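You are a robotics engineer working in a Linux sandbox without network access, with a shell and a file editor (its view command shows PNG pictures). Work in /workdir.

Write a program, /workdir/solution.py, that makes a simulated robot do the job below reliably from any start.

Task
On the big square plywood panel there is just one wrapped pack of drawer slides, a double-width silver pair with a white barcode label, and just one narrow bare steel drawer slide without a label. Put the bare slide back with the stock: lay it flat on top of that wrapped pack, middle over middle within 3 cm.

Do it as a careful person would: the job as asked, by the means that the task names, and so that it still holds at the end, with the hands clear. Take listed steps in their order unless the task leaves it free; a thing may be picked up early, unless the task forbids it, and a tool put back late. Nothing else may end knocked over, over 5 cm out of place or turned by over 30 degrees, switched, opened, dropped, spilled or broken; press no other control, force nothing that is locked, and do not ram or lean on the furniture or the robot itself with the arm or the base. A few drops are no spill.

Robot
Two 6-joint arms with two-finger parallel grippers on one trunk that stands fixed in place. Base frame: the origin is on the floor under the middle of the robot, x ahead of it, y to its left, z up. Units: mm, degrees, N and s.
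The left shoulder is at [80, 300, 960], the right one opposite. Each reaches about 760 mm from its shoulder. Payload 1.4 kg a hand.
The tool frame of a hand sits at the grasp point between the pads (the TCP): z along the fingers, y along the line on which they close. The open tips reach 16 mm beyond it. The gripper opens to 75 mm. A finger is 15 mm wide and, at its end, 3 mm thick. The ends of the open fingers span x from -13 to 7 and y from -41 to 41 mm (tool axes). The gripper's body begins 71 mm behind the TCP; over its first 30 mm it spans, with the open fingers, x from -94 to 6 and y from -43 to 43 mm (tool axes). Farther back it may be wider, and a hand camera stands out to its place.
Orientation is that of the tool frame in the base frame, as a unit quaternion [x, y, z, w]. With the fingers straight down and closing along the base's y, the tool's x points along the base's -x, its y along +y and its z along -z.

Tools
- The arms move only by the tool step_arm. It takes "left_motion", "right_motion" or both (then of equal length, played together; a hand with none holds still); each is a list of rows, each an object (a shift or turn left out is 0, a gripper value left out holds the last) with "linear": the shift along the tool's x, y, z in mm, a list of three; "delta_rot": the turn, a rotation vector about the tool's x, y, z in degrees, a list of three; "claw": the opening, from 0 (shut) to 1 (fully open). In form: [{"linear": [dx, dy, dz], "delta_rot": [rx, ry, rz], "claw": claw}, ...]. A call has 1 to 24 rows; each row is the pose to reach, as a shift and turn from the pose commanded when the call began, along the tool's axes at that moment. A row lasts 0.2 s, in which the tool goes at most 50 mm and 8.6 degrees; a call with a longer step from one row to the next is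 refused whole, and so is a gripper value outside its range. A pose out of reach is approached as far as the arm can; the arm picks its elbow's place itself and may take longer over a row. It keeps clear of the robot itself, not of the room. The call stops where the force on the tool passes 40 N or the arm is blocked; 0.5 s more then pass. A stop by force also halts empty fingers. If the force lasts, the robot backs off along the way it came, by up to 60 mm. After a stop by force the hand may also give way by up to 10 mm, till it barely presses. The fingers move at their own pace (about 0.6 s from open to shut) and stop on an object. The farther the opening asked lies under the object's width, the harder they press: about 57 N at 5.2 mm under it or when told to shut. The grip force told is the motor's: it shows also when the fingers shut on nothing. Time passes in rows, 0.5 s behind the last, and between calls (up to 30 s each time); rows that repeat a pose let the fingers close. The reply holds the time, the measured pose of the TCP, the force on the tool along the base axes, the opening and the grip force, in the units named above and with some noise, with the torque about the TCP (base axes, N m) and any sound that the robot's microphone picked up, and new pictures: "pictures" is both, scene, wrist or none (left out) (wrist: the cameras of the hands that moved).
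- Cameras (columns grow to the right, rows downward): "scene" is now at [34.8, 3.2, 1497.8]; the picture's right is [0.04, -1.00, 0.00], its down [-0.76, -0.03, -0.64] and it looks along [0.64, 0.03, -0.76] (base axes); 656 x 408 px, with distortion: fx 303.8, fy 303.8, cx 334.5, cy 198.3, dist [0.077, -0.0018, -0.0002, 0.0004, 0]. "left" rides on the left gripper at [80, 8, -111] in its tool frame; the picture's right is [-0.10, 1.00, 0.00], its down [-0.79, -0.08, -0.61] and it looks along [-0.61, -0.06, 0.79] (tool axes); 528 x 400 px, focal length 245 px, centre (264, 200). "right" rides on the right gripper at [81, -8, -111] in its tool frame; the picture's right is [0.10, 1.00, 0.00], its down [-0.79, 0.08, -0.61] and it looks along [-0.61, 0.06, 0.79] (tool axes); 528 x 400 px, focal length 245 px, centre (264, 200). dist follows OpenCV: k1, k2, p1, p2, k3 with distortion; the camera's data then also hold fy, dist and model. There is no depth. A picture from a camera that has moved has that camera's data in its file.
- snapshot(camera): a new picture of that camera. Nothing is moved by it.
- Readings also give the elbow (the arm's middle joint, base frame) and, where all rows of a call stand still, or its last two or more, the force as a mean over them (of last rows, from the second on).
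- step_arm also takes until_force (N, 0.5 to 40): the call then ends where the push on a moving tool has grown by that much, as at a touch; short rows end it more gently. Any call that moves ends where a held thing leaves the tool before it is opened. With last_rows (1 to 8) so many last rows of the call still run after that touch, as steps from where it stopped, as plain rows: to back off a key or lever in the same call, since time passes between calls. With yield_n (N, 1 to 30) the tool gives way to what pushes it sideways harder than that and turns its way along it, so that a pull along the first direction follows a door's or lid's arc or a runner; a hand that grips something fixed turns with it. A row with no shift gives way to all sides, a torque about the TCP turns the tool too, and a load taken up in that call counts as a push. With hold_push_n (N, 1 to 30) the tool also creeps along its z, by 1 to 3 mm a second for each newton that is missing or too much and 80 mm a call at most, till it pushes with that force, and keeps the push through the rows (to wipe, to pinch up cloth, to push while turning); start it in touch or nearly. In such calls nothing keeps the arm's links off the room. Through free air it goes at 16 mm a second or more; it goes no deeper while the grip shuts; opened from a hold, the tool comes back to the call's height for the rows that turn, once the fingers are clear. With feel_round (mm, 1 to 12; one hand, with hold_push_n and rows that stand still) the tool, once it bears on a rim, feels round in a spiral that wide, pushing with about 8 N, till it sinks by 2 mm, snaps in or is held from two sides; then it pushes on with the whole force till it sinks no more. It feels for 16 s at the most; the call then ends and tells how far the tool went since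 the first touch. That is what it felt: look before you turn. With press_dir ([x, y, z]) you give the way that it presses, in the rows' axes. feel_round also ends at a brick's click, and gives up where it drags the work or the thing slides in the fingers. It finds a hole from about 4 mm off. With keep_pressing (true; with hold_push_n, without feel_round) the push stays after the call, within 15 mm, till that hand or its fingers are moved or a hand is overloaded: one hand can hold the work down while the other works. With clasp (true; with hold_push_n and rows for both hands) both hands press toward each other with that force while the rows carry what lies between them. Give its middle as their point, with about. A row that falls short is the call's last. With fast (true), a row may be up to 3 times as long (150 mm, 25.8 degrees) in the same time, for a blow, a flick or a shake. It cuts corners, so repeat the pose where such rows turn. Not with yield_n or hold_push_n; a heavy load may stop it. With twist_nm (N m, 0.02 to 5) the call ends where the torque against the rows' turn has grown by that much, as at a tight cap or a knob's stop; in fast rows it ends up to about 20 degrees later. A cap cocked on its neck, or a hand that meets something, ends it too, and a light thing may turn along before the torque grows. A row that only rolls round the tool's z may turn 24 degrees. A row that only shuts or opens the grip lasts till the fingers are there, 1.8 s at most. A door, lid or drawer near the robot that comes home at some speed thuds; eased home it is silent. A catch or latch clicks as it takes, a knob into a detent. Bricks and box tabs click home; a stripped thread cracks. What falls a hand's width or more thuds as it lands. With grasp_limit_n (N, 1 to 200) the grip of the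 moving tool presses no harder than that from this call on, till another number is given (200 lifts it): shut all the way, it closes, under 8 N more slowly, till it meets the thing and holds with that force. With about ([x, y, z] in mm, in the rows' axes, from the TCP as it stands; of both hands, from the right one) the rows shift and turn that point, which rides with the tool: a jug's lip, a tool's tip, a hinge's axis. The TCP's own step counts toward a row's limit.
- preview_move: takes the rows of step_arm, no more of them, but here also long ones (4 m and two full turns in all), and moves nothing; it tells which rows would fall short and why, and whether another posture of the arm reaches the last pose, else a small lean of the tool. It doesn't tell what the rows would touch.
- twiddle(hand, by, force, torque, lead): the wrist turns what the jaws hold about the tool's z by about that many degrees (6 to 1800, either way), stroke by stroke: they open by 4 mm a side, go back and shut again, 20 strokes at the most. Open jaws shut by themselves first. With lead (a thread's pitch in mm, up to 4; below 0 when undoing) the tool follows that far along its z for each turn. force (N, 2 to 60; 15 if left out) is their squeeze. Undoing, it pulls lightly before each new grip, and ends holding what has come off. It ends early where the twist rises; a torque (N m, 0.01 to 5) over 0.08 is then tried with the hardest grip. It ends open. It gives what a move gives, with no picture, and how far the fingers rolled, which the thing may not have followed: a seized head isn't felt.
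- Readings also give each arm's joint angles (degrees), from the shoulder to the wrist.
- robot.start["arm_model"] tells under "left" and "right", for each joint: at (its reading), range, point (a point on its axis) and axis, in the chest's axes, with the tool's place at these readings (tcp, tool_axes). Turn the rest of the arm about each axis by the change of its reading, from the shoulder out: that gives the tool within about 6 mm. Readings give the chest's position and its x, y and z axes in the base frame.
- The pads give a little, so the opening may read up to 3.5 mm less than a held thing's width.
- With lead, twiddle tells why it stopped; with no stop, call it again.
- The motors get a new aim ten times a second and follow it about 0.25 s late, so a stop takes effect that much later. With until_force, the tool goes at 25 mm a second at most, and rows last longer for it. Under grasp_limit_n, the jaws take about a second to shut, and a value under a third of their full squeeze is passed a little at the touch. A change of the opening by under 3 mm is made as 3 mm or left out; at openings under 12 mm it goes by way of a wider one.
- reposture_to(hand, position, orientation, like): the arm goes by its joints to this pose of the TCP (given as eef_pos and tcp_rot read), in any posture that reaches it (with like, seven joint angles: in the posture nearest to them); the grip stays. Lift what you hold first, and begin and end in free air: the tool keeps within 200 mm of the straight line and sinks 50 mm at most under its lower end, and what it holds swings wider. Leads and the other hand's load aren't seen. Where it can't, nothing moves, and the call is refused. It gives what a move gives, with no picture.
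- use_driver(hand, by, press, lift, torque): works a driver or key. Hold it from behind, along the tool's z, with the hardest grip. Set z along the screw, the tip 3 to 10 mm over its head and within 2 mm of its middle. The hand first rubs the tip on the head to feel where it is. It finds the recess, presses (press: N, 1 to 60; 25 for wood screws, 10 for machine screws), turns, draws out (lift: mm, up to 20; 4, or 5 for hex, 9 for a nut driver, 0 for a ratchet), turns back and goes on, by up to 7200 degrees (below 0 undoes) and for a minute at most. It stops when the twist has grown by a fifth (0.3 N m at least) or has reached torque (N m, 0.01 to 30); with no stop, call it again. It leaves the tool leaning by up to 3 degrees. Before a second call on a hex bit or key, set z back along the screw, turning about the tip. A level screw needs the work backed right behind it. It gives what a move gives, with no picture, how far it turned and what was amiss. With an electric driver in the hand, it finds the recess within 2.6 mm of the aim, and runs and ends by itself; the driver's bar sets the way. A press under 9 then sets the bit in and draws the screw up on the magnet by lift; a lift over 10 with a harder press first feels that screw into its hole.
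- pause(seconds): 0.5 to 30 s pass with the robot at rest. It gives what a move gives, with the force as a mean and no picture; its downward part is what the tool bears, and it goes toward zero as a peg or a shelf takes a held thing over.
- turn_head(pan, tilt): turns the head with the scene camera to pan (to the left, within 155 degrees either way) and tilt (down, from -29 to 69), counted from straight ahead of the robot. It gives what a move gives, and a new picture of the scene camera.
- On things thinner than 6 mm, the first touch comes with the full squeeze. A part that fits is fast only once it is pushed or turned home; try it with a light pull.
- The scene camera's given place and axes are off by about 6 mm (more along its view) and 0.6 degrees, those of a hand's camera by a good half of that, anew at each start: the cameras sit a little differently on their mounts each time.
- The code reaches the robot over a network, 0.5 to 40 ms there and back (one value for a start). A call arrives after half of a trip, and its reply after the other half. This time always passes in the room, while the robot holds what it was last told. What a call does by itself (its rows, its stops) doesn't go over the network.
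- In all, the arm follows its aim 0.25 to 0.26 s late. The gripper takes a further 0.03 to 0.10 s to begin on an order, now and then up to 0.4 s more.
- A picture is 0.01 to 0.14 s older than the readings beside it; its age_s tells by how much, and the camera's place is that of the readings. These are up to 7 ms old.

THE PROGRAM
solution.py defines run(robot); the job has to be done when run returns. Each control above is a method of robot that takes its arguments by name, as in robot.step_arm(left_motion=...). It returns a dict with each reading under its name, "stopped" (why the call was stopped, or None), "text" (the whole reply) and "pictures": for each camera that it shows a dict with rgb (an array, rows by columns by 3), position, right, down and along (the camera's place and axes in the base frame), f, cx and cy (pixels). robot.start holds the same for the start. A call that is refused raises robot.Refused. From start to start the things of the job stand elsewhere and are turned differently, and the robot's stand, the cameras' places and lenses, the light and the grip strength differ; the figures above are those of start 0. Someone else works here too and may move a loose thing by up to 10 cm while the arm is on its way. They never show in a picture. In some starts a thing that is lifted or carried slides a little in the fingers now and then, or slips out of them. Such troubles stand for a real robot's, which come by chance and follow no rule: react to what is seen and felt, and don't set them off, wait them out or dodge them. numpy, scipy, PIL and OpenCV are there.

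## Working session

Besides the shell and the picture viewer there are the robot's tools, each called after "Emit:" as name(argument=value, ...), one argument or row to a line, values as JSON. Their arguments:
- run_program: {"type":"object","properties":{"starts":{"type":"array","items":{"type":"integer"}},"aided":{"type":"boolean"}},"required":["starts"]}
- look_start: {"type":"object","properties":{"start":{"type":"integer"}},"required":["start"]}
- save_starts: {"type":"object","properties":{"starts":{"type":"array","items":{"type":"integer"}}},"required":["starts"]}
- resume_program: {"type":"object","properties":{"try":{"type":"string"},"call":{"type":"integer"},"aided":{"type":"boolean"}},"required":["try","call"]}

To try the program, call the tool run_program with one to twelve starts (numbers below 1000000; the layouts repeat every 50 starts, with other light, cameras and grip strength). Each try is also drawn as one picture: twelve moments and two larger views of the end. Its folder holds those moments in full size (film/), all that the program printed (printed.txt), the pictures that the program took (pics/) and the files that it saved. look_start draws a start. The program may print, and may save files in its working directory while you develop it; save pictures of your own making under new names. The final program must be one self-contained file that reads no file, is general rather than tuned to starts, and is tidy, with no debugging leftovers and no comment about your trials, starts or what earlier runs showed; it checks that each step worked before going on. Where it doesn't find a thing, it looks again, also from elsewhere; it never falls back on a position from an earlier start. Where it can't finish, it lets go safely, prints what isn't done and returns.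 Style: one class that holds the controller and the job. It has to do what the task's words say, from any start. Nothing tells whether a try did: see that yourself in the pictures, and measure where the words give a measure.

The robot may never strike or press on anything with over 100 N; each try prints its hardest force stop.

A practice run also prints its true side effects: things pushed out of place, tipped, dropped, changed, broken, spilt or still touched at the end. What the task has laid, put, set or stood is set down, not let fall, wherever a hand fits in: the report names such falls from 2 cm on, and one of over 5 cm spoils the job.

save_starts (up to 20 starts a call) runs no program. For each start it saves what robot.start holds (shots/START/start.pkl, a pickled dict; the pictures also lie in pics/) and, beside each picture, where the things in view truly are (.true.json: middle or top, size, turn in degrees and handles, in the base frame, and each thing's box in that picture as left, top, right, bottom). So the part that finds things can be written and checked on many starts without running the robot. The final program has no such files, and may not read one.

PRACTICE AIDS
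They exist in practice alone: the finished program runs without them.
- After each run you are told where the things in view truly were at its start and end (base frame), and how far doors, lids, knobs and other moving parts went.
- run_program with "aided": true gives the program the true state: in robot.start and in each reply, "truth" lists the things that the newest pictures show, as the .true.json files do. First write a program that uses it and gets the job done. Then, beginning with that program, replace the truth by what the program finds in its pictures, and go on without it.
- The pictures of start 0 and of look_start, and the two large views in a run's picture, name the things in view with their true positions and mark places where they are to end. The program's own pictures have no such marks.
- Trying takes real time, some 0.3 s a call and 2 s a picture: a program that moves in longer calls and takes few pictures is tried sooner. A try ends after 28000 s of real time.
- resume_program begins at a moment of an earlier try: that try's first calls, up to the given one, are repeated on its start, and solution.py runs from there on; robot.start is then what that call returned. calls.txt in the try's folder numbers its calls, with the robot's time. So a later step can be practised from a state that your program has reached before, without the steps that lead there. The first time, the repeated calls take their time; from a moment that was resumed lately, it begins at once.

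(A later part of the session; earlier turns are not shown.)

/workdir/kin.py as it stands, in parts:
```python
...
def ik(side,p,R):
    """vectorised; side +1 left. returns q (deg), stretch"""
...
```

```bash
cd /workdir; cat > feas.py <<'E'
from kin import *
def tool(yaw,lean,roll=0):
    """yaw: heading of -x_tool (direction along the slide); lean>0: fingers point toward heading (camera below)"""
    yaw,lean,roll=np.broadcast_arrays(yaw,lean,roll)
    sh=yaw.shape
    R=Rot.from_euler('ZXY',np.stack([yaw.ravel(),roll.ravel(),180-lean.ravel()],-1),degrees=True).as_matrix()
    return R.reshape(sh+(3,3))
def ok(side,p,R,Dmax=510):
    q,D=ik(side,p,R)
    return (D<Dmax)&(np.abs(q[...,4])<85)&(np.abs(q[...,6])<114)&(q[...,5]>8)&(q[...,5]<172)&(q[...,3]<165)
if __name__=='__main__':
  ds=np.arange(-240,241,10)
  leans=np.arange(-30,36,5)
  for s in range(40):
    t=json.load(open(f'shots/{s}/pics/000_scene.true.json'))['things']
    S=np.array(t[0]['centre']);P=np.array(t[1]['centre']);py=t[1]['yaw']
    out=f'{s:2d} S{S[:2]} P{P[:2]} {py:5.0f} '
    for side in(1,-1):
        def feas(C,yaws,z):
            Y,Dd,Le=np.meshgrid(yaws,ds,leans,indexing='ij')
            p=np.stack([C[0]+Dd*np.cos(np.radians(Y)),C[1]+Dd*np.sin(np.radians(Y)),z+0*Y],-1)
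            return ok(side,p,tool(Y,Le))
        def mind(f):
            a=np.abs(ds[f.any((0,2))]);return a.min() if len(a) else 999
        fp=feas(S,np.array([90.,-90]),965)
        fa=feas(P,np.array([py,py+180]),975)
        ff=feas(P,np.arange(-180,180,5.),975)
        out+=f"| {'L' if side>0 else 'R'} pick {mind(fp):3d} aligned {mind(fa):3d} free {mind(ff):3d} "
    print(out)
E
python3 feas.py
```

```text
 0 S[ 555. -196.] P[662. 108.]   -88 | L pick 999 aligned 999 free  60 | R pick 999 aligned 999 free 160 
 1 S[ 452. -190.] P[600.  26.]    86 | L pick 120 aligned 999 free  40 | R pick   0 aligned 999 free  60 
 2 S[540. -64.] P[756.  86.]   -99 | L pick 100 aligned 999 free 160 | R pick   0 aligned 999 free 230 
 3 S[ 526. -129.] P[763. -21.]   -80 | L pick 130 aligned 999 free 200 | R pick   0 aligned 999 free 190 
 4 S[ 359. -280.] P[591. -62.]    96 | L pick 110 aligned 999 free  70 | R pick   0 aligned 999 free  10 
 5 S[ 417. -205.] P[654. 179.]   109 | L pick  90 aligned 999 free  40 | R pick   0 aligned 999 free 200 
 6 S[ 421. -123.] P[562. -71.]   -85 | L pick  10 aligned 120 free  60 | R pick   0 aligned 999 free   0 
 7 S[467. -38.] P[648. 205.]    95 | L pick   0 aligned 999 free  30 | R pick   0 aligned 999 free 210 
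 8 S[ 390. -105.] P[637. 220.]   -86 | L pick   0 aligned 999 free  10 | R pick   0 aligned 999 free 210 
 9 S[ 430. -215.] P[588.  -4.]   -81 | L pick 120 aligned 120 free  40 | R pick   0 aligned 999 free  40 
10 S[ 370. -248.] P[529.  77.]    97 | L pick  90 aligned   0 free   0 | R pick   0 aligned 999 free  30 
11 S[ 357. -219.] P[522. 184.]   -85 | L pick  50 aligned   0 free   0 | R pick   0 aligned 999 free 100 
12 S[ 528. -111.] P[770. 136.]  -124 | L pick 110 aligned 999 free 160 | R pick   0 aligned 999 free 999 
13 S[ 366. -206.] P[572.  84.]   103 | L pick  40 aligned  40 free   0 | R pick   0 aligned 999 free  70 
14 S[375. 135.] P[611. 164.]    81 | L pick   0 aligned 999 free   0 | R pick   0 aligned 999 free 150 
15 S[ 404. -227.] P[554. 116.]    90 | L pick 100 aligned 999 free   0 | R pick   0 aligned 999 free  80 
16 S[587. -55.] P[805.  80.]    75 | L pick 999 aligned 999 free 210 | R pick 999 aligned 999 free 999 
17 S[599. -84.] P[736.  82.]  -101 | L pick 999 aligned 999 free 140 | R pick 999 aligned 999 free 210 
18 S[422. -39.] P[564.  -2.]    91 | L pick   0 aligned 999 free  20 | R pick   0 aligned 999 free  20 
19 S[ 368. -138.] P[581.  52.]   -77 | L pick   0 aligned  70 free  10 | R pick   0 aligned 999 free  60 
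20 S[ 428. -127.] P[656. 191.]   -72 | L pick  30 aligned 999 free  40 | R pick   0 aligned 999 free 200 
21 S[ 406. -135.] P[575. 276.]   -93 | L pick  10 aligned 999 free   0 | R pick   0 aligned 999 free 200 
22 S[ 366. -124.] P[627. 158.]   114 | L pick   0 aligned  70 free  20 | R pick   0 aligned 999 free 160 
23 S[ 381. -161.] P[553.  96.]   -92 | L pick  10 aligned 999 free   0 | R pick   0 aligned 170 free  60 
24 S[417. -85.] P[612. 129.]    77 | L pick   0 aligned 999 free  10 | R pick   0 aligned 999 free 130 
25 S[544. -39.] P[812. 102.]   -92 | L pick 100 aligned 999 free 210 | R pick  20 aligned 999 free 999 
26 S[ 387. -209.] P[561. -39.]    78 | L pick  60 aligned 999 free  40 | R pick   0 aligned  70 free   0 
27 S[ 397. -188.] P[576.  -6.]   -86 | L pick  50 aligned 999 free  30 | R pick   0 aligned 999 free  30 
28 S[ 397. -298.] P[548.  18.]   -90 | L pick 160 aligned 999 free   0 | R pick   0 aligned 999 free  10 
29 S[ 500. -105.] P[719. -13.]    84 | L pick 120 aligned 999 free 160 | R pick   0 aligned 999 free 150 
30 S[504. -74.] P[710. 118.]   114 | L pick  90 aligned 999 free 110 | R pick   0 aligned 999 free 210 
31 S[ 460. -151.] P[585.  88.]   -82 | L pick  90 aligned 999 free   0 | R pick   0 aligned 999 free  80 
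32 S[444. -64.] P[663. 176.]   -95 | L pick   0 aligned 999 free  50 | R pick   0 aligned 999 free 200 
33 S[437. -77.] P[593.  -1.]    99 | L pick   0 aligned 140 free  40 | R pick   0 aligned 999 free  40 
34 S[ 369. -204.] P[515. 198.]     2 | L pick  40 aligned   0 free   0 | R pick   0 aligned 999 free 110 
35 S[ 356. -105.] P[657. 191.]    75 | L pick   0 aligned 999 free  40 | R pick   0 aligned 999 free 200 
36 S[ 344. -140.] P[620.  81.]  -108 | L pick   0 aligned 999 free  30 | R pick   0 aligned 220 free 110 
37 S[ 586. -141.] P[809. 101.]    77 | L pick 999 aligned 999 free 210 | R pick 999 aligned 999 free 999 
38 S[ 414. -236.] P[636. 125.]   -82 | L pick 120 aligned 999 free  30 | R pick   0 aligned 999 free 150 
39 S[ 375. -136.] P[592.  86.]   -93 | L pick   0 aligned 999 free  10 | R pick   0 aligned 999 free  90 
```

```bash
cd /workdir; cat > feas2.py <<'E'
from feas import *
for s in range(40):
    t=json.load(open(f'shots/{s}/pics/000_scene.true.json'))['things']
    S=np.array(t[0]['centre']);P=np.array(t[1]['centre']);py=t[1]['yaw']
    out=f'{s:2d} S{S[:2]} P{P[:2]} {py:5.0f} '
    for side in(1,-1):
      out+='| '+('L' if side>0 else 'R')
      for leans in ([0],np.arange(-30,36,5)):
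        Y,Le,Ro=np.meshgrid([py,py+180],leans,np.arange(-70,71,1),indexing='ij')
        R=tool(Y,Le,Ro);B=tool(Y,0,Ro)
        across=np.stack([-np.sin(np.radians(Y)),np.cos(np.radians(Y)),0*Y],-1)
        sg=np.sign(Ro)[...,None]
        edge=np.array([P[0],P[1],947.])-22.5*sg*across
        p=edge-19*B[...,2]+22.5*sg*B[...,1]
        f=ok(side,p,R,512)
        if f.any():
            i=np.argmin(np.where(f,np.abs(Ro)+0.01*np.abs(Le),1e9));out+=f' roll {Ro.ravel()[i]:3d} lean {Le.ravel()[i]:3d} yaw {(Y.ravel()[i]+180)%360-180:4.0f};'
        else: out+=' '*27+';'
    print(out)
E
python3 feas2.py
```

```text
 0 S[ 555. -196.] P[662. 108.]   -88 | L roll -33 lean   0 yaw   92; roll -28 lean -25 yaw   92;| R roll  57 lean   0 yaw  -88; roll  47 lean -30 yaw  -88;
 1 S[ 452. -190.] P[600.  26.]    86 | L roll -27 lean   0 yaw   86; roll -19 lean -30 yaw   86;| R roll -51 lean   0 yaw   86; roll -26 lean  35 yaw   86;
 2 S[540. -64.] P[756.  86.]   -99 | L roll -54 lean   0 yaw   81; roll  53 lean  25 yaw  -99;| R                           ;                           ;
 3 S[ 526. -129.] P[763. -21.]   -80 | L                           ; roll -63 lean -30 yaw  100;| R roll  61 lean   0 yaw  -80; roll -60 lean  25 yaw  100;
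 4 S[ 359. -280.] P[591. -62.]    96 | L roll  60 lean   0 yaw  -84; roll  29 lean  35 yaw  -84;| R roll  23 lean   0 yaw  -84; roll  17 lean -25 yaw  -84;
 5 S[ 417. -205.] P[654. 179.]   109 | L roll  41 lean   0 yaw  -71; roll -14 lean -30 yaw  109;| R roll  63 lean   0 yaw  -71; roll -61 lean  35 yaw  109;
 6 S[ 421. -123.] P[562. -71.]   -85 | L roll  56 lean   0 yaw  -85; roll  24 lean  35 yaw  -85;| R roll  16 lean   0 yaw  -85; roll   8 lean -30 yaw  -85;
 7 S[467. -38.] P[648. 205.]    95 | L roll -26 lean   0 yaw   95; roll -23 lean -15 yaw   95;| R                           ; roll  64 lean -30 yaw  -85;
 8 S[ 390. -105.] P[637. 220.]   -86 | L roll -23 lean   0 yaw   94; roll -21 lean -15 yaw   94;| R                           ; roll  65 lean -25 yaw  -86;
 9 S[ 430. -215.] P[588.  -4.]   -81 | L roll  49 lean   0 yaw  -81; roll  20 lean  35 yaw  -81;| R roll  27 lean   0 yaw  -81; roll  21 lean -30 yaw  -81;
10 S[ 370. -248.] P[529.  77.]    97 | L roll  21 lean   0 yaw  -83; roll   0 lean -20 yaw   97;| R roll -41 lean   0 yaw   97; roll  12 lean -30 yaw  -83;
11 S[ 357. -219.] P[522. 184.]   -85 | L roll  -4 lean   0 yaw   95; roll   0 lean -15 yaw   95;| R roll  70 lean   0 yaw  -85; roll -36 lean  35 yaw   95;
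12 S[ 528. -111.] P[770. 136.]  -124 | L roll  54 lean   0 yaw -124; roll -51 lean  35 yaw   56;| R                           ;                           ;
13 S[ 366. -206.] P[572.  84.]   103 | L roll  32 lean   0 yaw  -77; roll   7 lean  35 yaw  -77;| R roll  35 lean   0 yaw  -77; roll  27 lean -30 yaw  -77;
14 S[375. 135.] P[611. 164.]    81 | L roll -21 lean   0 yaw   81; roll -21 lean   0 yaw   81;| R                           ; roll -56 lean  35 yaw   81;
15 S[ 404. -227.] P[554. 116.]    90 | L roll -11 lean   0 yaw   90; roll  -2 lean -30 yaw   90;| R roll -61 lean   0 yaw   90; roll -30 lean  35 yaw   90;
16 S[587. -55.] P[805.  80.]    75 | L roll -69 lean   0 yaw   75; roll -67 lean  10 yaw   75;| R                           ;                           ;
17 S[599. -84.] P[736.  82.]  -101 | L roll -50 lean   0 yaw   79; roll  49 lean  20 yaw -101;| R                           ; roll  64 lean -30 yaw -101;
18 S[422. -39.] P[564.  -2.]    91 | L roll  38 lean   0 yaw  -89; roll  -8 lean -30 yaw   91;| R roll -36 lean   0 yaw   91; roll   9 lean -30 yaw  -89;
19 S[ 368. -138.] P[581.  52.]   -77 | L roll  40 lean   0 yaw  -77; roll  12 lean  35 yaw  -77;| R roll  32 lean   0 yaw  -77; roll  26 lean -30 yaw  -77;
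20 S[ 428. -127.] P[656. 191.]   -72 | L roll  40 lean   0 yaw  -72; roll -16 lean -30 yaw  108;| R roll  67 lean   0 yaw  -72; roll -64 lean  35 yaw  108;
21 S[ 406. -135.] P[575. 276.]   -93 | L roll  12 lean   0 yaw  -93; roll  12 lean   0 yaw  -93;| R                           ; roll  65 lean -30 yaw  -93;
22 S[ 366. -124.] P[627. 158.]   114 | L roll  41 lean   0 yaw  -66; roll  14 lean  35 yaw  -66;| R roll  54 lean   0 yaw  -66; roll -52 lean  35 yaw  114;
23 S[ 381. -161.] P[553.  96.]   -92 | L roll -12 lean   0 yaw   88; roll  -3 lean -30 yaw   88;| R roll -58 lean   0 yaw   88; roll -26 lean  35 yaw   88;
24 S[417. -85.] P[612. 129.]    77 | L roll -23 lean   0 yaw   77; roll -23 lean   0 yaw   77;| R                           ; roll -49 lean  35 yaw   77;
25 S[544. -39.] P[812. 102.]   -92 | L roll -67 lean   0 yaw   88; roll -67 lean   0 yaw   88;| R                           ;                           ;
26 S[ 387. -209.] P[561. -39.]    78 | L roll -27 lean   0 yaw   78; roll -19 lean -30 yaw   78;| R roll -37 lean   0 yaw   78; roll  -8 lean  35 yaw   78;
27 S[ 397. -188.] P[576.  -6.]   -86 | L roll  43 lean   0 yaw  -86; roll  18 lean  35 yaw  -86;| R roll  25 lean   0 yaw  -86; roll  14 lean -30 yaw  -86;
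28 S[ 397. -298.] P[548.  18.]   -90 | L roll  31 lean   0 yaw  -90; roll  -3 lean -30 yaw   90;| R roll -37 lean   0 yaw   90; roll -15 lean  35 yaw   90;
29 S[ 500. -105.] P[719. -13.]    84 | L roll -54 lean   0 yaw   84; roll  52 lean  30 yaw  -96;| R roll  54 lean   0 yaw  -96; roll  46 lean -25 yaw  -96;
30 S[504. -74.] P[710. 118.]   114 | L roll -68 lean   0 yaw  114; roll  38 lean  35 yaw  -66;| R roll  66 lean   0 yaw  -66; roll -65 lean  25 yaw  114;
31 S[ 460. -151.] P[585.  88.]   -82 | L roll  31 lean   0 yaw  -82; roll  -4 lean -30 yaw   98;| R roll  43 lean   0 yaw  -82; roll  28 lean -30 yaw  -82;
32 S[444. -64.] P[663. 176.]   -95 | L roll -30 lean   0 yaw   85; roll -30 lean   0 yaw   85;| R                           ; roll  61 lean -30 yaw  -95;
33 S[437. -77.] P[593.  -1.]    99 | L roll  49 lean   0 yaw  -81; roll  21 lean  35 yaw  -81;| R roll  28 lean   0 yaw  -81; roll  22 lean -30 yaw  -81;
34 S[ 369. -204.] P[515. 198.]     2 | L                           ; roll   0 lean  15 yaw    2;| R                           ; roll  38 lean  35 yaw    2;
35 S[ 356. -105.] P[657. 191.]    75 | L roll  29 lean   0 yaw -105; roll  29 lean   0 yaw -105;| R                           ; roll  67 lean -30 yaw -105;
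36 S[ 344. -140.] P[620.  81.]  -108 | L roll -28 lean   0 yaw   72; roll -28 lean   0 yaw   72;| R                           ; roll -42 lean  35 yaw   72;
37 S[ 586. -141.] P[809. 101.]    77 | L roll -68 lean   0 yaw   77; roll  66 lean  15 yaw -103;| R                           ;                           ;
38 S[ 414. -236.] P[636. 125.]   -82 | L roll -27 lean   0 yaw   98; roll -17 lean -30 yaw   98;| R roll  53 lean   0 yaw  -82; roll  45 lean -30 yaw  -82;
39 S[ 375. -136.] P[592.  86.]   -93 | L roll -21 lean   0 yaw   87; roll -14 lean -30 yaw   87;| R roll -63 lean   0 yaw   87; roll -33 lean  35 yaw   87;
```

```bash
cd /workdir; cat > base.py <<'E'
import numpy as np,pickle,time
from scipy.spatial.transform import Rotation as Rot, Slerp
def tool(yaw,lean,roll=0):
    return Rot.from_euler('ZXY',[yaw,roll,180-lean],degrees=True).as_matrix()
class B:
    def __init__(s,robot):
        s.r=robot;s.last=robot.start;s.log=[]
        s.cmd={h:s.meas(h) for h in('left','right')}
    def meas(s,h):
        return np.array(s.last[h+'_eef_pos'],float),Rot.from_quat(s.last[h+'_tcp_rot']).as_matrix()
    def truth(s,name='drawer slide',rep=None):
        for t in (rep or s.last).get('truth',[]):
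            if t['name']==name: return t
    def rec(s,rep,tag=''):
        s.last=rep;s.log.append((tag,rep,dict(s.cmd)));return rep
    def go(s,h,p,R,claw=None,mm=30,deg=6,hold=0,tag='',**kw):
        p0,R0=s.cmd[h];p=np.array(p,float)
        rv=Rot.from_matrix(R0.T@R).as_rotvec(degrees=True)
        n=int(max(1,np.ceil(max(np.linalg.norm(p-p0)/mm,np.linalg.norm(rv)/deg))))
        poses=[(p0+(p-p0)*k/n,R0@Rot.from_rotvec(rv*k/n,degrees=True).as_matrix()) for k in range(1,n+1)]
        poses+=[poses[-1]]*hold
        while poses:
            ch,poses=poses[:24],poses[24:]
            p0,R0=s.cmd[h]
            rows=[dict(linear=(R0.T@(a-p0)).tolist(),delta_rot=Rot.from_matrix(R0.T@b).as_rotvec(degrees=True).tolist()) for a,b in ch]
            if claw is not None:
                for r in rows:r['claw']=claw
            k=dict(kw)
            if poses:k.pop('pictures',None)
            rep=s.r.step_arm(**{h+'_motion':rows},**k)
            s.cmd[h]=ch[-1];s.rec(rep,tag)
            if rep['stopped']:
                s.cmd[h]=s.meas(h);break
        s.show(h,tag,(p,R));return rep
    def show(s,h,tag,want=None):
        p,R=s.meas(h);cp,cR=want or s.cmd[h];r=s.last
        t=s.truth() if r.get('pictures') else None
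        print(f"{tag:10s} t={r['clock']} p={p} err={np.round(p-cp,1)} rerr={np.round(Rot.from_matrix(R@cR.T).as_rotvec(degrees=True),1)} F={r[h+'_force']} T={r[h+'_torque']} w={r[h+'_grip_width']} g={r[h+'_finger_force']} q={r[h+'_joint angles']} stop={r['stopped']}")
        if t: print('      slide',t['centre'],t['yaw'],t['tilt'],t['foot_top_z'],t['size'],'pack',[s.truth('wrapped drawer slide pack')[k] for k in('centre','yaw')],'rails',[(s.truth(n) or {}).get('now') for n in('slide inner rail','slide middle rail')])
    def save(s):
        pickle.dump(s.log,open('log.pkl','wb'))
E
cat base.py > solution.py; cat >> solution.py <<'E'
def run(robot):
    b=B(robot);h='left'
    S=np.array(b.truth()['centre']);Pk=b.truth('wrapped drawer slide pack');P=np.array(Pk['centre'])
    print(b.rec(robot.turn_head(pan=0,tilt=48))['text'])
    R=tool(-90,25)
    b.go(h,[S[0]-20,100,1030],tool(-50,15),tag='via');print(b.last['text'])
    b.go(h,[S[0],S[1],1010],R,tag='above',pictures='both')
    print(robot.preview_move(left_motion=[dict(linear=[0,0,400])]))
    b.go(h,[S[0],S[1],985],R,tag='low',pictures='both')
    b.go(h,[S[0],S[1],925],R,mm=4,tag='touch',until_force=8,pictures='both');print(b.last['text'])
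    p=b.meas(h)[0]
    b.go(h,p+[0,0,3],R,tag='up3',hold=2)
    b.go(h,*b.cmd[h],claw=0,tag='grip',pictures='both');print(b.last['text'])
    b.go(h,b.cmd[h][0]+[0,0,50],R,mm=10,tag='lift',hold=3,pictures='both')
    rho=33
    Bm=tool(-90,0,rho);R2=tool(-90,25,rho)
    edge=np.array([P[0]-22.5,P[1],947.])
    p=edge-19*Bm[:,2]+22.5*Bm[:,1]
    b.go(h,p+[0,0,40],R2,mm=15,deg=3,tag='over',hold=3,pictures='both')
    b.go(h,p+[0,0,-30],R2,mm=4,tag='down',until_force=10,pictures='both')
    b.go(h,*b.cmd[h],claw=54/75,tag='open',hold=2,pictures='both');print(b.last['text'])
    b.go(h,b.cmd[h][0]+[-20,0,40],R2,mm=10,tag='away',pictures='both')
    b.go(h,[300,450,1060],tool(0,15),tag='park',pictures='both')
    b.save()
E
```

```text
(no output)
```

Emit:
run_program(
  starts=[8],
  aided=true,
)

```text
start 8: the program ran to its end; ended at 29 s after 15 calls; force stops 0; side effects: none; picture: runs/004_start8/film.png
truly, at the start (base frame, mm): drawer slide middle [390.0, -105.0, 938.0], turned 90.0 degrees; wrapped drawer slide pack middle [637.0, 220.0, 939.0], turned -86.0 degrees; slide inner rail middle [390.0, -110.0, 942.0], slid to -0.0 (shut 0.0, open 240.0); slide middle rail middle [390.0, -105.0, 936.0], slid to 0.0 (shut 0.0, open 240.0); tape measure middle [600.0, -300.0, 965.0], turned 90.0 degrees
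truly, at the end (base frame, mm): drawer slide middle [594.0, 152.0, 953.0], turned 89.0 degrees; wrapped drawer slide pack middle [637.0, 220.0, 939.0], turned -86.0 degrees; tape measure middle [600.0, -300.0, 965.0], turned 90.0 degrees; slide middle rail middle [594.0, 152.0, 951.0], slid to 0.0 (shut 0.0, open 240.0); slide inner rail middle [594.0, 147.0, 957.0], slid to 0.0 (shut 0.0, open 240.0)
truly, parts that move: slide inner rail slides from 0 (shut) to 240 (open) mm: -0 at the start, -0 to -0 on the way, 0 at the end; slide middle rail slides from 0 (shut) to 240 (open) mm: 0 at the start, 0 to 0 on the way, 0 at the end
01] w=44.3 g=58.7 q=[7.0, 38.6, 0.0, 55.3, 57.1, 68.0, -83.7] stop=None
      slide [604.0, 152.0, 959.0] 89.0 22 [936.0, 982.0] [500.0, 45.0, 13.0] pack [[637.0, 220.0, 939.0], -86.0] rails [0.0, 0.0]
down       t=22.3 p=[589.8 210.2 987. ] err=[-33.2  -9.8  41.8] rerr=[-0.4  9.3 -0.6] F=[-6.1, 1.6, -2.5] T=[-0.12, 0.07, -0.18] w=44.3 g=58.3 q=[7.1, 38.4, 0.0, 56.0, 59.2, 67.4, -83.3] stop=stopped in row 3 (left hand): the force on the tool changed by as much as was asked; the commanded pose now lies on the row's line, as far along as the tool got
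      slide [592.0, 152.0, 954.0] 89.0 19 [933.0, 975.0] [500.0, 45.0, 13.0] pack [[637.0, 220.0, 939.0], -86.0] rails [0.0, 0.0]
open       t=23.7 p=[594.4 210.2 989. ] err=[4.6 0.  2. ] rerr=[ 0.2 -1.3  0.1] F=[-3.8, -0.3, -2.9] T=[-0.05, 0.0, 0.0] w=54.4 g=0.5 q=[7.1, 38.4, 0.0, 56.0, 58.1, 67.7, -83.4] stop=None
      slide [594.0, 152.0, 953.0] 89.0 0 [947.0, 960.0] [500.0, 45.0, 13.0] pack [[637.0, 220.0, 939.0], -86.0] rails [0.0, 0.0]
clock: 23.7
left_eef_pos: [594.4, 210.2, 989.0]
left_tcp_rot: [0.709, 0.638, -0.003, 0.3]
left_force: [-3.8, -0.3, -2.9]
left_mean force: [-3.78, 0.25, -1.51]
left_torque: [-0.05, 0.0, 0.0]
left_grip_width: 54.4
left_finger_force: 0.5
left_joint angles: [7.1, 38.4, 0.0, 56.0, 58.1, 67.7, -83.4]
left_elbow: [242.8, 277.0, 1167.0]
right_eef_pos: [236.8, -462.6, 1034.3]
right_tcp_rot: [0.004, 1.0, -0.003, -0.001]
right_force: [0.7, 0.9, -0.2]
right_mean force: [0.11, -0.09, 0.05]
right_torque: [0.0, 0.01, 0.03]
right_grip_width: 75.0
right_finger_force: 0.1
right_joint angles: [-36.2, 1.4, 0.0, 90.8, 87.7, 90.4, -35.8]
right_elbow: [81.0, -316.0, 1223.9]
left joints allow a turn about the tool's z of: [30.0, -50.0]
chest position: [-0.0, -0.2, 960.0]
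chest axes: [[1.0, 0.0, 0.0], [0.0, 1.0, 0.0], [0.0, 0.0, 1.0]]
head pan, tilt: [0.0, 48.1]
away       t=25.2 p=[ 579.7  212.  1027. ] err=[9.9 1.8 0. ] rerr=[ 0.2 -1.7 -0. ] F=[7.1, -0.5, 3.0] T=[-0.02, 0.07, -0.01] w=54.4 g=0.0 q=[7.8, 24.9, 0.0, 73.0, 44.7, 69.8, -83.3] stop=None
      slide [594.0, 152.0, 953.0] 89.0 0 [947.0, 960.0] [500.0, 45.0, 13.0] pack [[637.0, 220.0, 939.0], -86.0] rails [0.0, 0.0]
park       t=29.1 p=[ 307.4  450.9 1053. ] err=[ 7.4  0.9 -7. ] rerr=[ 0.4 -3.2 -0.4] F=[-3.2, -3.9, -5.4] T=[0.08, -0.04, 0.03] w=54.4 g=0.1 q=[-32.3, -0.2, 0.0, 87.4, 77.2, 80.6, -31.4] stop=None
      slide [594.0, 152.0, 953.0] 89.0 0 [947.0, 960.0] [500.0, 45.0, 13.0] pack [[637.0, 220.0, 939.0], -86.0] rails [0.0, 0.0]
```

```bash
cd /workdir; ls runs/004_start8 runs/004_start8/pics; grep -v -E '^(left_|right_|chest|head|clock|left joints)' runs/004_start8/printed.txt | head -30 | cut -c1-600
```

```text
runs/004_start8:
calls.txt
film
film.png
log.pkl
pics
printed.txt
solution.py

runs/004_start8/pics:
000_left.json
000_left.png
000_right.json
000_right.png
000_scene.json
000_scene.png
001_scene.json
001_scene.png
003_left.json
003_left.png
003_scene.json
003_scene.png
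005_left.json
005_left.png
005_scene.json
005_scene.png
006_left.json
006_left.png
006_scene.json
006_scene.png
008_left.json
008_left.png
008_scene.json
008_scene.png
009_left.json
009_left.png
009_scene.json
009_scene.png
012_left.json
012_left.png
012_scene.json
012_scene.png
013_left.json
013_left.png
013_scene.json
013_scene.png
014_left.json
014_left.png
014_scene.json
014_scene.png
015_left.json
015_left.png
015_scene.json
015_scene.png
016_left.json
016_left.png
016_scene.json
016_scene.png
via        t=3.5 p=[ 367.8  102.1 1031. ] err=[-2.2  2.1  1. ] rerr=[ 0.2 -0.   0.3] F=[-7.3, 5.2, -6.6] T=[0.06, -0.05, -0.02] w=75.0 g=0.0 q=[32.8, 18.5, 0.0, 70.4, 76.8, 85.9, -16.4] stop=None
above      t=5.3 p=[ 413.8  -93.6 1032.8] err=[23.8 11.4 22.8] rerr=[-6.9 -6.8  8. ] F=[-6.1, 6.1, -5.4] T=[-0.93, -0.9, 0.08] w=75.0 g=0.1 q=[46.4, 50.6, 0.0, 21.5, 77.5, 76.6, -33.2] stop=None
      slide [390.0, -105.0, 938.0] 90.0 0 [932.0, 945.0] [500.0, 45.0, 13.0] pack [[637.0, 220.0, 939.0], -86.0] rails [-0.0, 0.0]
{'stopped': None, 'text': 'left hand would fall short: row 1 (row 1: the arm is stretched; short by 121.0 mm and 0.0 degrees; no clear posture reaches the last pose from here; it does with the tool turned by [-18.0, -22.0, 9.0] degrees about the base axes)', 'left hand would fall short': 'row 1 (row 1: the arm is stretched; short by 121.0 mm and 0.0 degrees; no clear posture reaches the last pose from here; it does with the tool turned by [-18.0, -22.0, 9.0] degrees about the base axes)', 'truth': [{'name': 'drawer slide', 'centre': [390.0, -105.0, 938.0], 'size': [500.0, 45.0, 13.0], 'yaw': 9
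low        t=6.0 p=[386.5 -63.9 984.1] err=[-3.5 41.1 -0.9] rerr=[2.2 0.5 8. ] F=[8.7, -9.5, 4.4] T=[0.07, -0.02, 0.07] w=75.0 g=0.0 q=[46.4, 44.7, 0.0, 41.4, 75.2, 76.7, -33.3] stop=None
      slide [390.0, -105.0, 938.0] 90.0 0 [932.0, 945.0] [500.0, 45.0, 13.0] pack [[637.0, 220.0, 939.0], -86.0] rails [-0.0, 0.0]
touch      t=9.5 p=[382.  -60.5 962.5] err=[-8.  44.5 37.5] rerr=[ 0.4 -1.1  8.1] F=[-2.2, 2.5, -0.1] T=[0.06, 0.03, -0.01] w=75.0 g=0.0 q=[46.5, 37.5, 0.0, 59.1, 62.4, 76.8, -33.2] stop=stopped in row 15 (left hand): the force on the tool changed by as much as was asked; the commanded pose now lies on the row's line, as far along as the tool got
      slide [390.0, -105.0, 938.0] 90.0 0 [932.0, 945.0] [500.0, 45.0, 13.0] pack [[637.0, 220.0, 939.0], -86.0] rails [-0.0, 0.0]
stopped in row 15 (left hand): the force on the tool changed by as much as was asked; the commanded pose now lies on the row's line, as far along as the tool got
up3        t=10.8 p=[383.3 -62.8 966.9] err=[ 1.3 -2.3  1.4] rerr=[-0.3 -0.3  0.2] F=[-5.5, 4.0, -1.9] T=[-0.01, -0.02, 0.05] w=75.0 g=0.1 q=[45.8, 39.9, 0.0, 53.9, 67.1, 72.9, -41.1] stop=None
grip       t=12.4 p=[384.4 -63.5 967.1] err=[ 2.4 -3.   1.6] rerr=[-0.7 -0.7  0.1] F=[-0.9, -0.2, 0.9] T=[-0.02, -0.12, 0.05] w=44.5 g=58.9 q=[45.7, 40.0, 0.0, 53.8, 66.9, 72.9, -41.5] stop=None
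      slide [389.0, -105.0, 938.0] 90.0 0 [932.0, 945.0] [500.0, 45.0, 13.0] pack [[637.0, 220.0, 939.0], -86.0] rails [0.0, 0.0]
lift       t=14.6 p=[ 404.2  -80.1 1001. ] err=[ 22.2 -19.6 -14.5] rerr=[-2.7 -3.6  0.1] F=[-9.9, 9.5, -14.2] T=[-0.78, -0.86, -0.03] w=44.5 g=58.9 q=[45.7, 48.6, 0.0, 31.3, 77.2, 73.6, -41.7] stop=None
      slide [409.0, -121.0, 962.0] 90.0 6 [932.0, 991.0] [500.0, 45.0, 13.0] pack [[637.0, 220.0, 939.0], -86.0] rails [0.0, 0.0]
over       t=21.2 p=[601.  211.5 993.3] err=[-22.   -8.5 -21.9] rerr=[-0.1  6.4 -0.4] F=[-9.5, -0.8, -3.7] T=[0.17, 0.09, 0.01] w=44.3 g=58.7 q=[7.0, 38.6, 0.0, 55.3, 57.1, 68.0, -83.7] stop=None
      slide [604.0, 152.0, 959.0] 89.0 22 [936.0, 982.0] [500.0, 45.0, 13.0] pack [[637.0, 220.0, 939.0], -86.0] rails [0.0, 0.0]
down       t=22.3 p=[589.8 210.2 987. ] err=[-33.2  -9.8  41.8] rerr=[-0.4  9.3 -0.6] F=[-6.1, 1.6, -2.5] T=[-0.12, 0.07, -0.18] w=44.3 g=58.3 q=[7.1, 38.4, 0.0, 56.0, 59.2, 67.4, -83.3] stop=stopped in row 3 (left hand): the force on the tool changed by as much as was asked; the commanded pose now lies on the row's line, as far along as the tool got
      slide [592.0, 152.0, 954.0] 89.0 19 [933.0, 975.0] [500.0, 45.0, 13.0] pack [[637.0, 220.0, 939.0], -86.0] rails [0.0, 0.0]
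open       t=23.7 p=[594.4 210.2 989. ] err=[4.6 0.  2. ] rerr=[ 0.2 -1.3  0.1] F=[-3.8, -0.3, -2.9] T=[-0.05, 0.0, 0.0] w=54.4 g=0.5 q=[7.1, 38.4, 0.0, 56.0, 58.1, 67.7, -83.4] stop=None
      slide [594.0, 152.0, 953.0] 89.0 0 [947.0, 960.0] [500.0, 45.0, 13.0] pack [[637.0, 220.0, 939.0], -86.0] rails [0.0, 0.0]
away       t=25.2 p=[ 579.7  212.  1027. ] err=[9.9 1.8 0. ] rerr=[ 0.2 -1.7 -0. ] F=[7.1, -0.5, 3.0] T=[-0.02, 0.07, -0.01] w=54.4 g=0.0 q=[7.8, 24.9, 0.0, 73.0, 44.7, 69.8, -83.3] stop=None
      slide [594.0, 152.0, 953.0] 89.0 0 [947.0, 960.0] [500.0, 45.0, 13.0] pack [[637.0, 220.0, 939.0], -86.0] rails [0.0, 0.0]
park       t=29.1 p=[ 307.4  450.9 1053. ] err=[ 7.4  0.9 -7. ] rerr=[ 0.4 -3.2 -0.4] F=[-3.2, -3.9, -5.4] T=[0.08, -0.04, 0.03] w=54.4 g=0.1 q=[-32.3, -0.2, 0.0, 87.4, 77.2, 80.6, -31.4] stop=None
      slide [594.0, 152.0, 953.0] 89.0 0 [947.0, 960.0] [500.0, 45.0, 13.0] pack [[637.0, 220.0, 939.0], -86.0] rails [0.0, 0.0]
```

View /workdir/runs/004_start8/film.png

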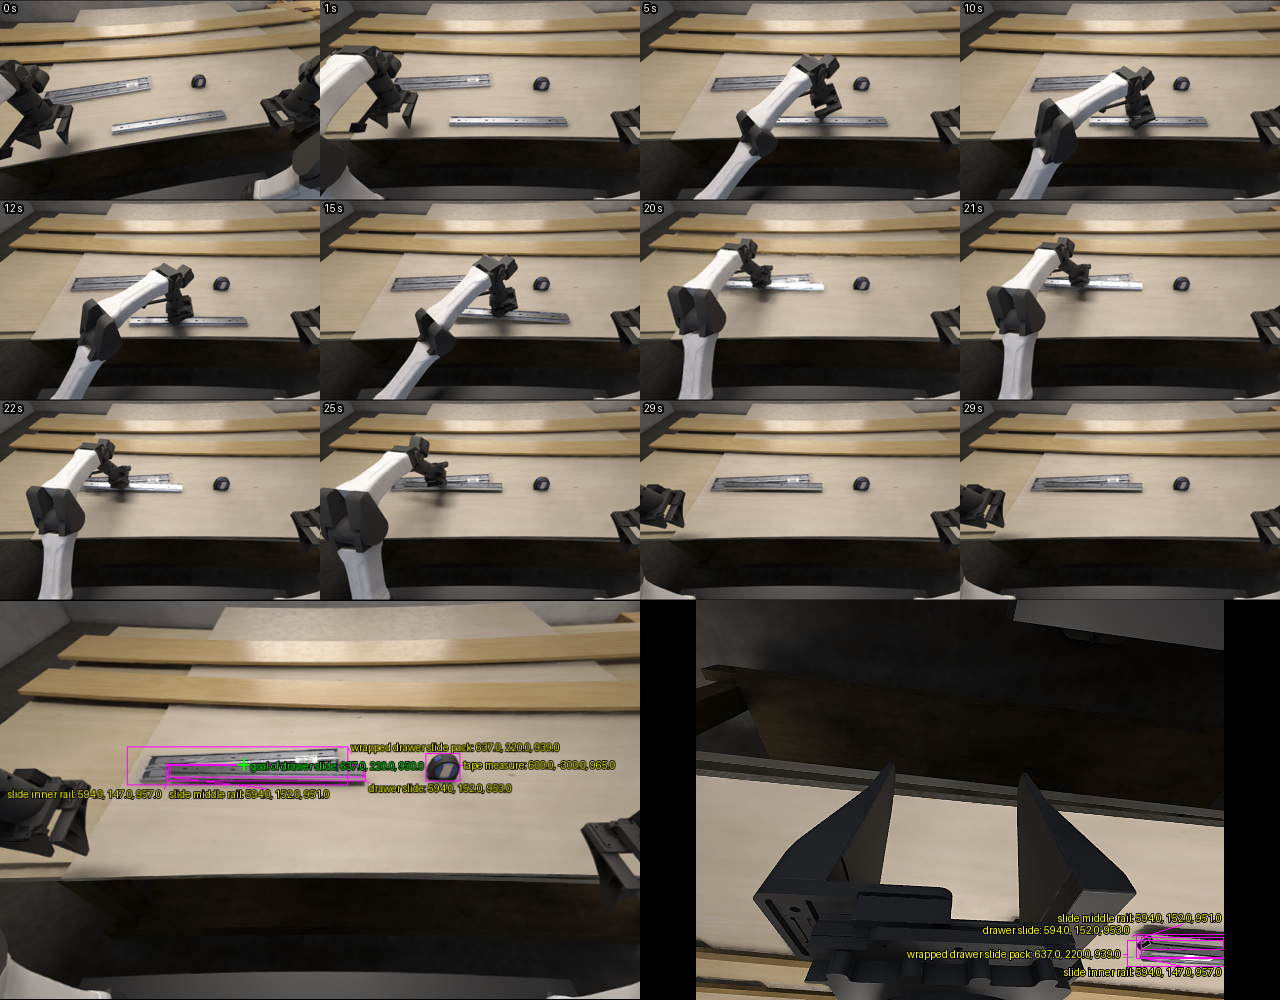

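```bash
cd /workdir; cat runs/004_start8/calls.txt | cut -c1-200; python3 - <<'E'
import pickle,numpy as np
from kin import *
L=pickle.load(open('runs/004_start8/log.pkl','rb'))
for tag,rep,cmd in L:
    q,D=ik(1,*cmd['left'])
    print(tag,np.round(q,1),round(float(D)),rep['left_joint angles'])
    print('    ',[l for l in rep['text'].split('\n') if not l.startswith(('left_','right_','chest','head','clock'))])
print([k for k in L[-1][1]])
E
```

```text
1 1.1 s turn_head
2 3.5 s step_arm
3 5.3 s step_arm
4 5.3 s preview_move
5 6.0 s step_arm
6 9.5 s step_arm
7 10.8 s step_arm
8 12.4 s step_arm
9 14.6 s step_arm
10 19.9 s step_arm
11 21.2 s step_arm
12 22.3 s step_arm
13 23.7 s step_arm
14 25.2 s step_arm
15 29.1 s step_arm
 [-0.3  4.7  0.  86.9 85.6 90.3 -0.3] 415 [-0.3, 4.6, 0.0, 87.2, 85.4, 90.3, -0.3]
     []
via [ 32.8  19.1  -0.   69.8  76.8  85.6 -16.6] 456 [32.8, 18.5, 0.0, 70.4, 76.8, 85.9, -16.4]
     ["left joints allow a turn about the tool's z of: [100.0, -140.0]"]
above [ 48.6  57.5  -0.   13.8  89.4  73.8 -38.6] 539 [46.4, 50.6, 0.0, 21.5, 77.5, 76.6, -33.2]
     ['left hand out of reach, approached as far as the arm can: row 6 (row 6: joint 4 at its end (1 is at the shoulder); short by 11.0 mm and 2.0 degrees)', "left joints allow a turn about the tool's z of: [80.0, 0.0]"]
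low [ 48.6  59.8  -0.   13.8  87.2  73.8 -38.6] 526 [46.4, 44.7, 0.0, 41.4, 75.2, 76.7, -33.3]
     ["left joints allow a turn about the tool's z of: [80.0, -150.0]"]
touch [ 48.6  51.1  -0.   43.7  65.9  73.8 -38.6] 499 [46.5, 37.5, 0.0, 59.1, 62.4, 76.8, -33.2]
     ["left joints allow a turn about the tool's z of: [80.0, -150.0]", "stopped in row 15 (left hand): the force on the tool changed by as much as was asked; the commanded pose now lies on the row's line, as far along as the tool got"]
up3 [ 45.7  39.8  -0.   54.1  67.6  72.8 -41.5] 485 [45.8, 39.9, 0.0, 53.9, 67.1, 72.9, -41.1]
     ["left joints allow a turn about the tool's z of: [70.0, -160.0]"]
grip [ 45.7  39.8  -0.   54.1  67.6  72.8 -41.5] 485 [45.7, 40.0, 0.0, 53.8, 66.9, 72.9, -41.5]
     ["left joints allow a turn about the tool's z of: [70.0, -160.0]"]
lift [ 45.7  47.3  -0.   28.9  85.3  72.8 -41.5] 512 [45.7, 48.6, 0.0, 31.3, 77.2, 73.6, -41.7]
     ["left joints allow a turn about the tool's z of: [70.0, -10.0]"]
over [  7.5  37.   -0.   55.2  53.4  69.1 -83.2] 483 [8.3, 37.8, 0.0, 56.8, 56.8, 69.2, -82.2]
     ["left joints allow a turn about the tool's z of: [30.0, -50.0]"]
over [  6.   38.2  -0.   54.   52.7  68.4 -84.6] 485 [7.0, 38.6, 0.0, 55.3, 57.1, 68.0, -83.7]
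     ["left joints allow a turn about the tool's z of: [30.0, -40.0]"]
down [  6.   37.   -0.   71.8  36.   68.4 -84.6] 452 [7.1, 38.4, 0.0, 56.0, 59.2, 67.4, -83.3]
     ["left joints allow a turn about the tool's z of: [30.0, -50.0]", "stopped in row 3 (left hand): the force on the tool changed by as much as was asked; the commanded pose now lies on the row's line, as far along as the tool got"]
open [  7.1  38.3  -0.   56.   59.3  67.4 -83.3] 482 [7.1, 38.4, 0.0, 56.0, 58.1, 67.7, -83.4]
     ["left joints allow a turn about the tool's z of: [30.0, -50.0]"]
away [  8.1  24.   -0.   73.3  46.9  69.6 -82.8] 448 [7.8, 24.9, 0.0, 73.0, 44.7, 69.8, -83.3]
     ["left joints allow a turn about the tool's z of: [30.0, -210.0]"]
park [-32.1   1.6   0.   83.4  82.2  82.1 -31.2] 424 [-32.3, -0.2, 0.0, 87.4, 77.2, 80.6, -31.4]
     ["left joints allow a turn about the tool's z of: [90.0, -160.0]"]
['stopped', 'text', 'clock', 'left_eef_pos', 'left_tcp_rot', 'left_force', 'left_torque', 'left_grip_width', 'left_finger_force', 'left_joint angles', 'left_elbow', 'right_eef_pos', 'right_tcp_rot', 'right_force', 'right_torque', 'right_grip_width', 'right_finger_force', 'right_joint angles', 'right_elbow', "left joints allow a turn about the tool's z of", 'chest position', 'chest axes', 'head pan, tilt', 'truth', 'pictures']
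```

```bash
cd /workdir; cat > mk.py <<'E'
import cv2,numpy as np,sys
out,cols=sys.argv[1],int(sys.argv[2]);ims=[cv2.imread(f) for f in sys.argv[3:]]
for im,f in zip(ims,sys.argv[3:]): cv2.putText(im,f.split('/')[-1][:-4],(5,15),0,0.5,(0,255,0),1)
H=max(i.shape[0] for i in ims);W=max(i.shape[1] for i in ims)
ims=[cv2.copyMakeBorder(i,0,H-i.shape[0],0,W-i.shape[1],0) for i in ims]
while len(ims)%cols: ims.append(np.zeros((H,W,3),np.uint8))
cv2.imwrite(out,np.vstack([np.hstack(ims[i:i+cols]) for i in range(0,len(ims),cols)]))
E
D=runs/004_start8/pics; python3 mk.py pics/a.png 3 $D/003_left.png $D/005_left.png $D/006_left.png $D/009_left.png $D/012_left.png $D/015_left.png
```

```text
(no output)
```

View /workdir/pics/a.png

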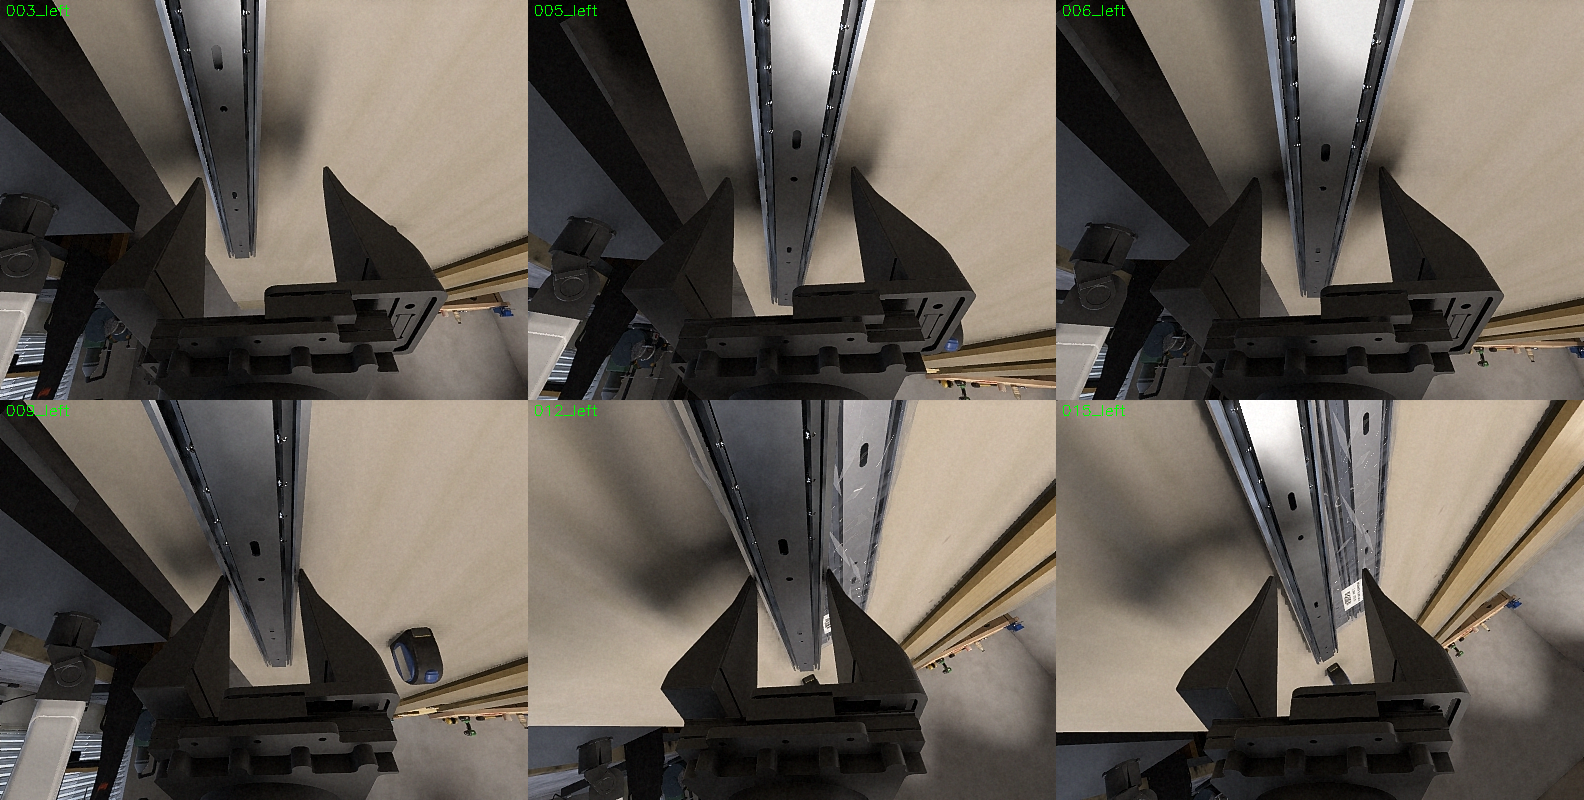

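```bash
cd /workdir; cat >> base.py <<'E'
L1,L2,L3,L4,OFF=264.0,252.3,73.8,167.3,44.3
def ik(side,p,R):
    x,y,z=R[...,0],R[...,1],R[...,2]
    W=p-L4*z-OFF*x-np.array([60,300*side,960.])
    az=np.arctan2(W[...,1],W[...,0])
    u=np.stack([np.cos(az),np.sin(az),0*az],-1);n=np.stack([-np.sin(az),np.cos(az),0*az],-1)
    zu,zn,zz=(z*u).sum(-1),(z*n).sum(-1),z[...,2]
    pitch=np.arctan2(zu,zz)%(2*np.pi)
    r=np.hypot(W[...,0],W[...,1])-20-L3*np.sin(pitch);h=W[...,2]-L3*np.cos(pitch)
    D=np.hypot(r,h)
    el=np.arccos(np.clip((D*D-L1*L1-L2*L2)/(2*L1*L2),-1,1))
    sh=np.arctan2(r,h)-np.arctan2(L2*np.sin(el),L1+L2*np.cos(el))
    q5=np.degrees(pitch-sh-el)-13.8
    a6=u*np.cos(pitch)[...,None]+np.array([0,0,-1.])*np.sin(pitch)[...,None]
    q7=side*np.degrees(np.arctan2((y*a6).sum(-1),(x*a6).sum(-1)))
    q=np.stack([-side*np.degrees(az),np.degrees(sh),0*az,np.degrees(el)+13.8,q5,90+side*np.degrees(np.arcsin(zn)),q7],-1)
    return q,D
E
cat base.py > solution.py; cat >> solution.py <<'E'
def run(robot):
    b=B(robot);h='left'
    b.show=lambda *a:None
    az=np.radians(65);u=np.array([np.cos(az),np.sin(az),0])
    def at(r,z,R,**k):
        p=np.array([60,300,z])+r*u
        b.go(h,p,R,**k)
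        q,D=ik(1,p,R);m=b.meas(h);rep=b.last
        e=m[0]-p
        print(r,z,'D',round(float(D)),'q',np.round(q[[1,3,4]]),'dq',np.round(np.array(rep['left_joint angles'])-q,1)[[0,1,3,4,5,6]],'er,ez',np.round([e@u,e[2]],1),'F',np.round([np.array(rep['left_force'])@u,rep['left_force'][2]],1),'T',round(float(np.array(rep['left_torque'])@[-u[1],u[0],0]),2),[l for l in rep['text'].split('\n') if 'reach' in l or 'stopped' in l])
    R=tool(65,0)
    at(330,960,tool(35,0))
    for r,z in[(330,960),(380,960),(410,960),(410,980),(380,1000),(350,1020),(350,1030),(350,1000),(350,960),(420,950),(430,950),(400,950)]: at(r,z,R)
    R=tool(155,0,-40)
    at(480,980,tool(110,0,-20))
    for r in(520,580,610,625,635,640,620,560): at(r,980,R)
    R=tool(155,0,-65)
    for r in(600,660,700,720,730,736,740,742,720,660): at(r,980,R)
    b.save()
E
```

```text
(no output)
```

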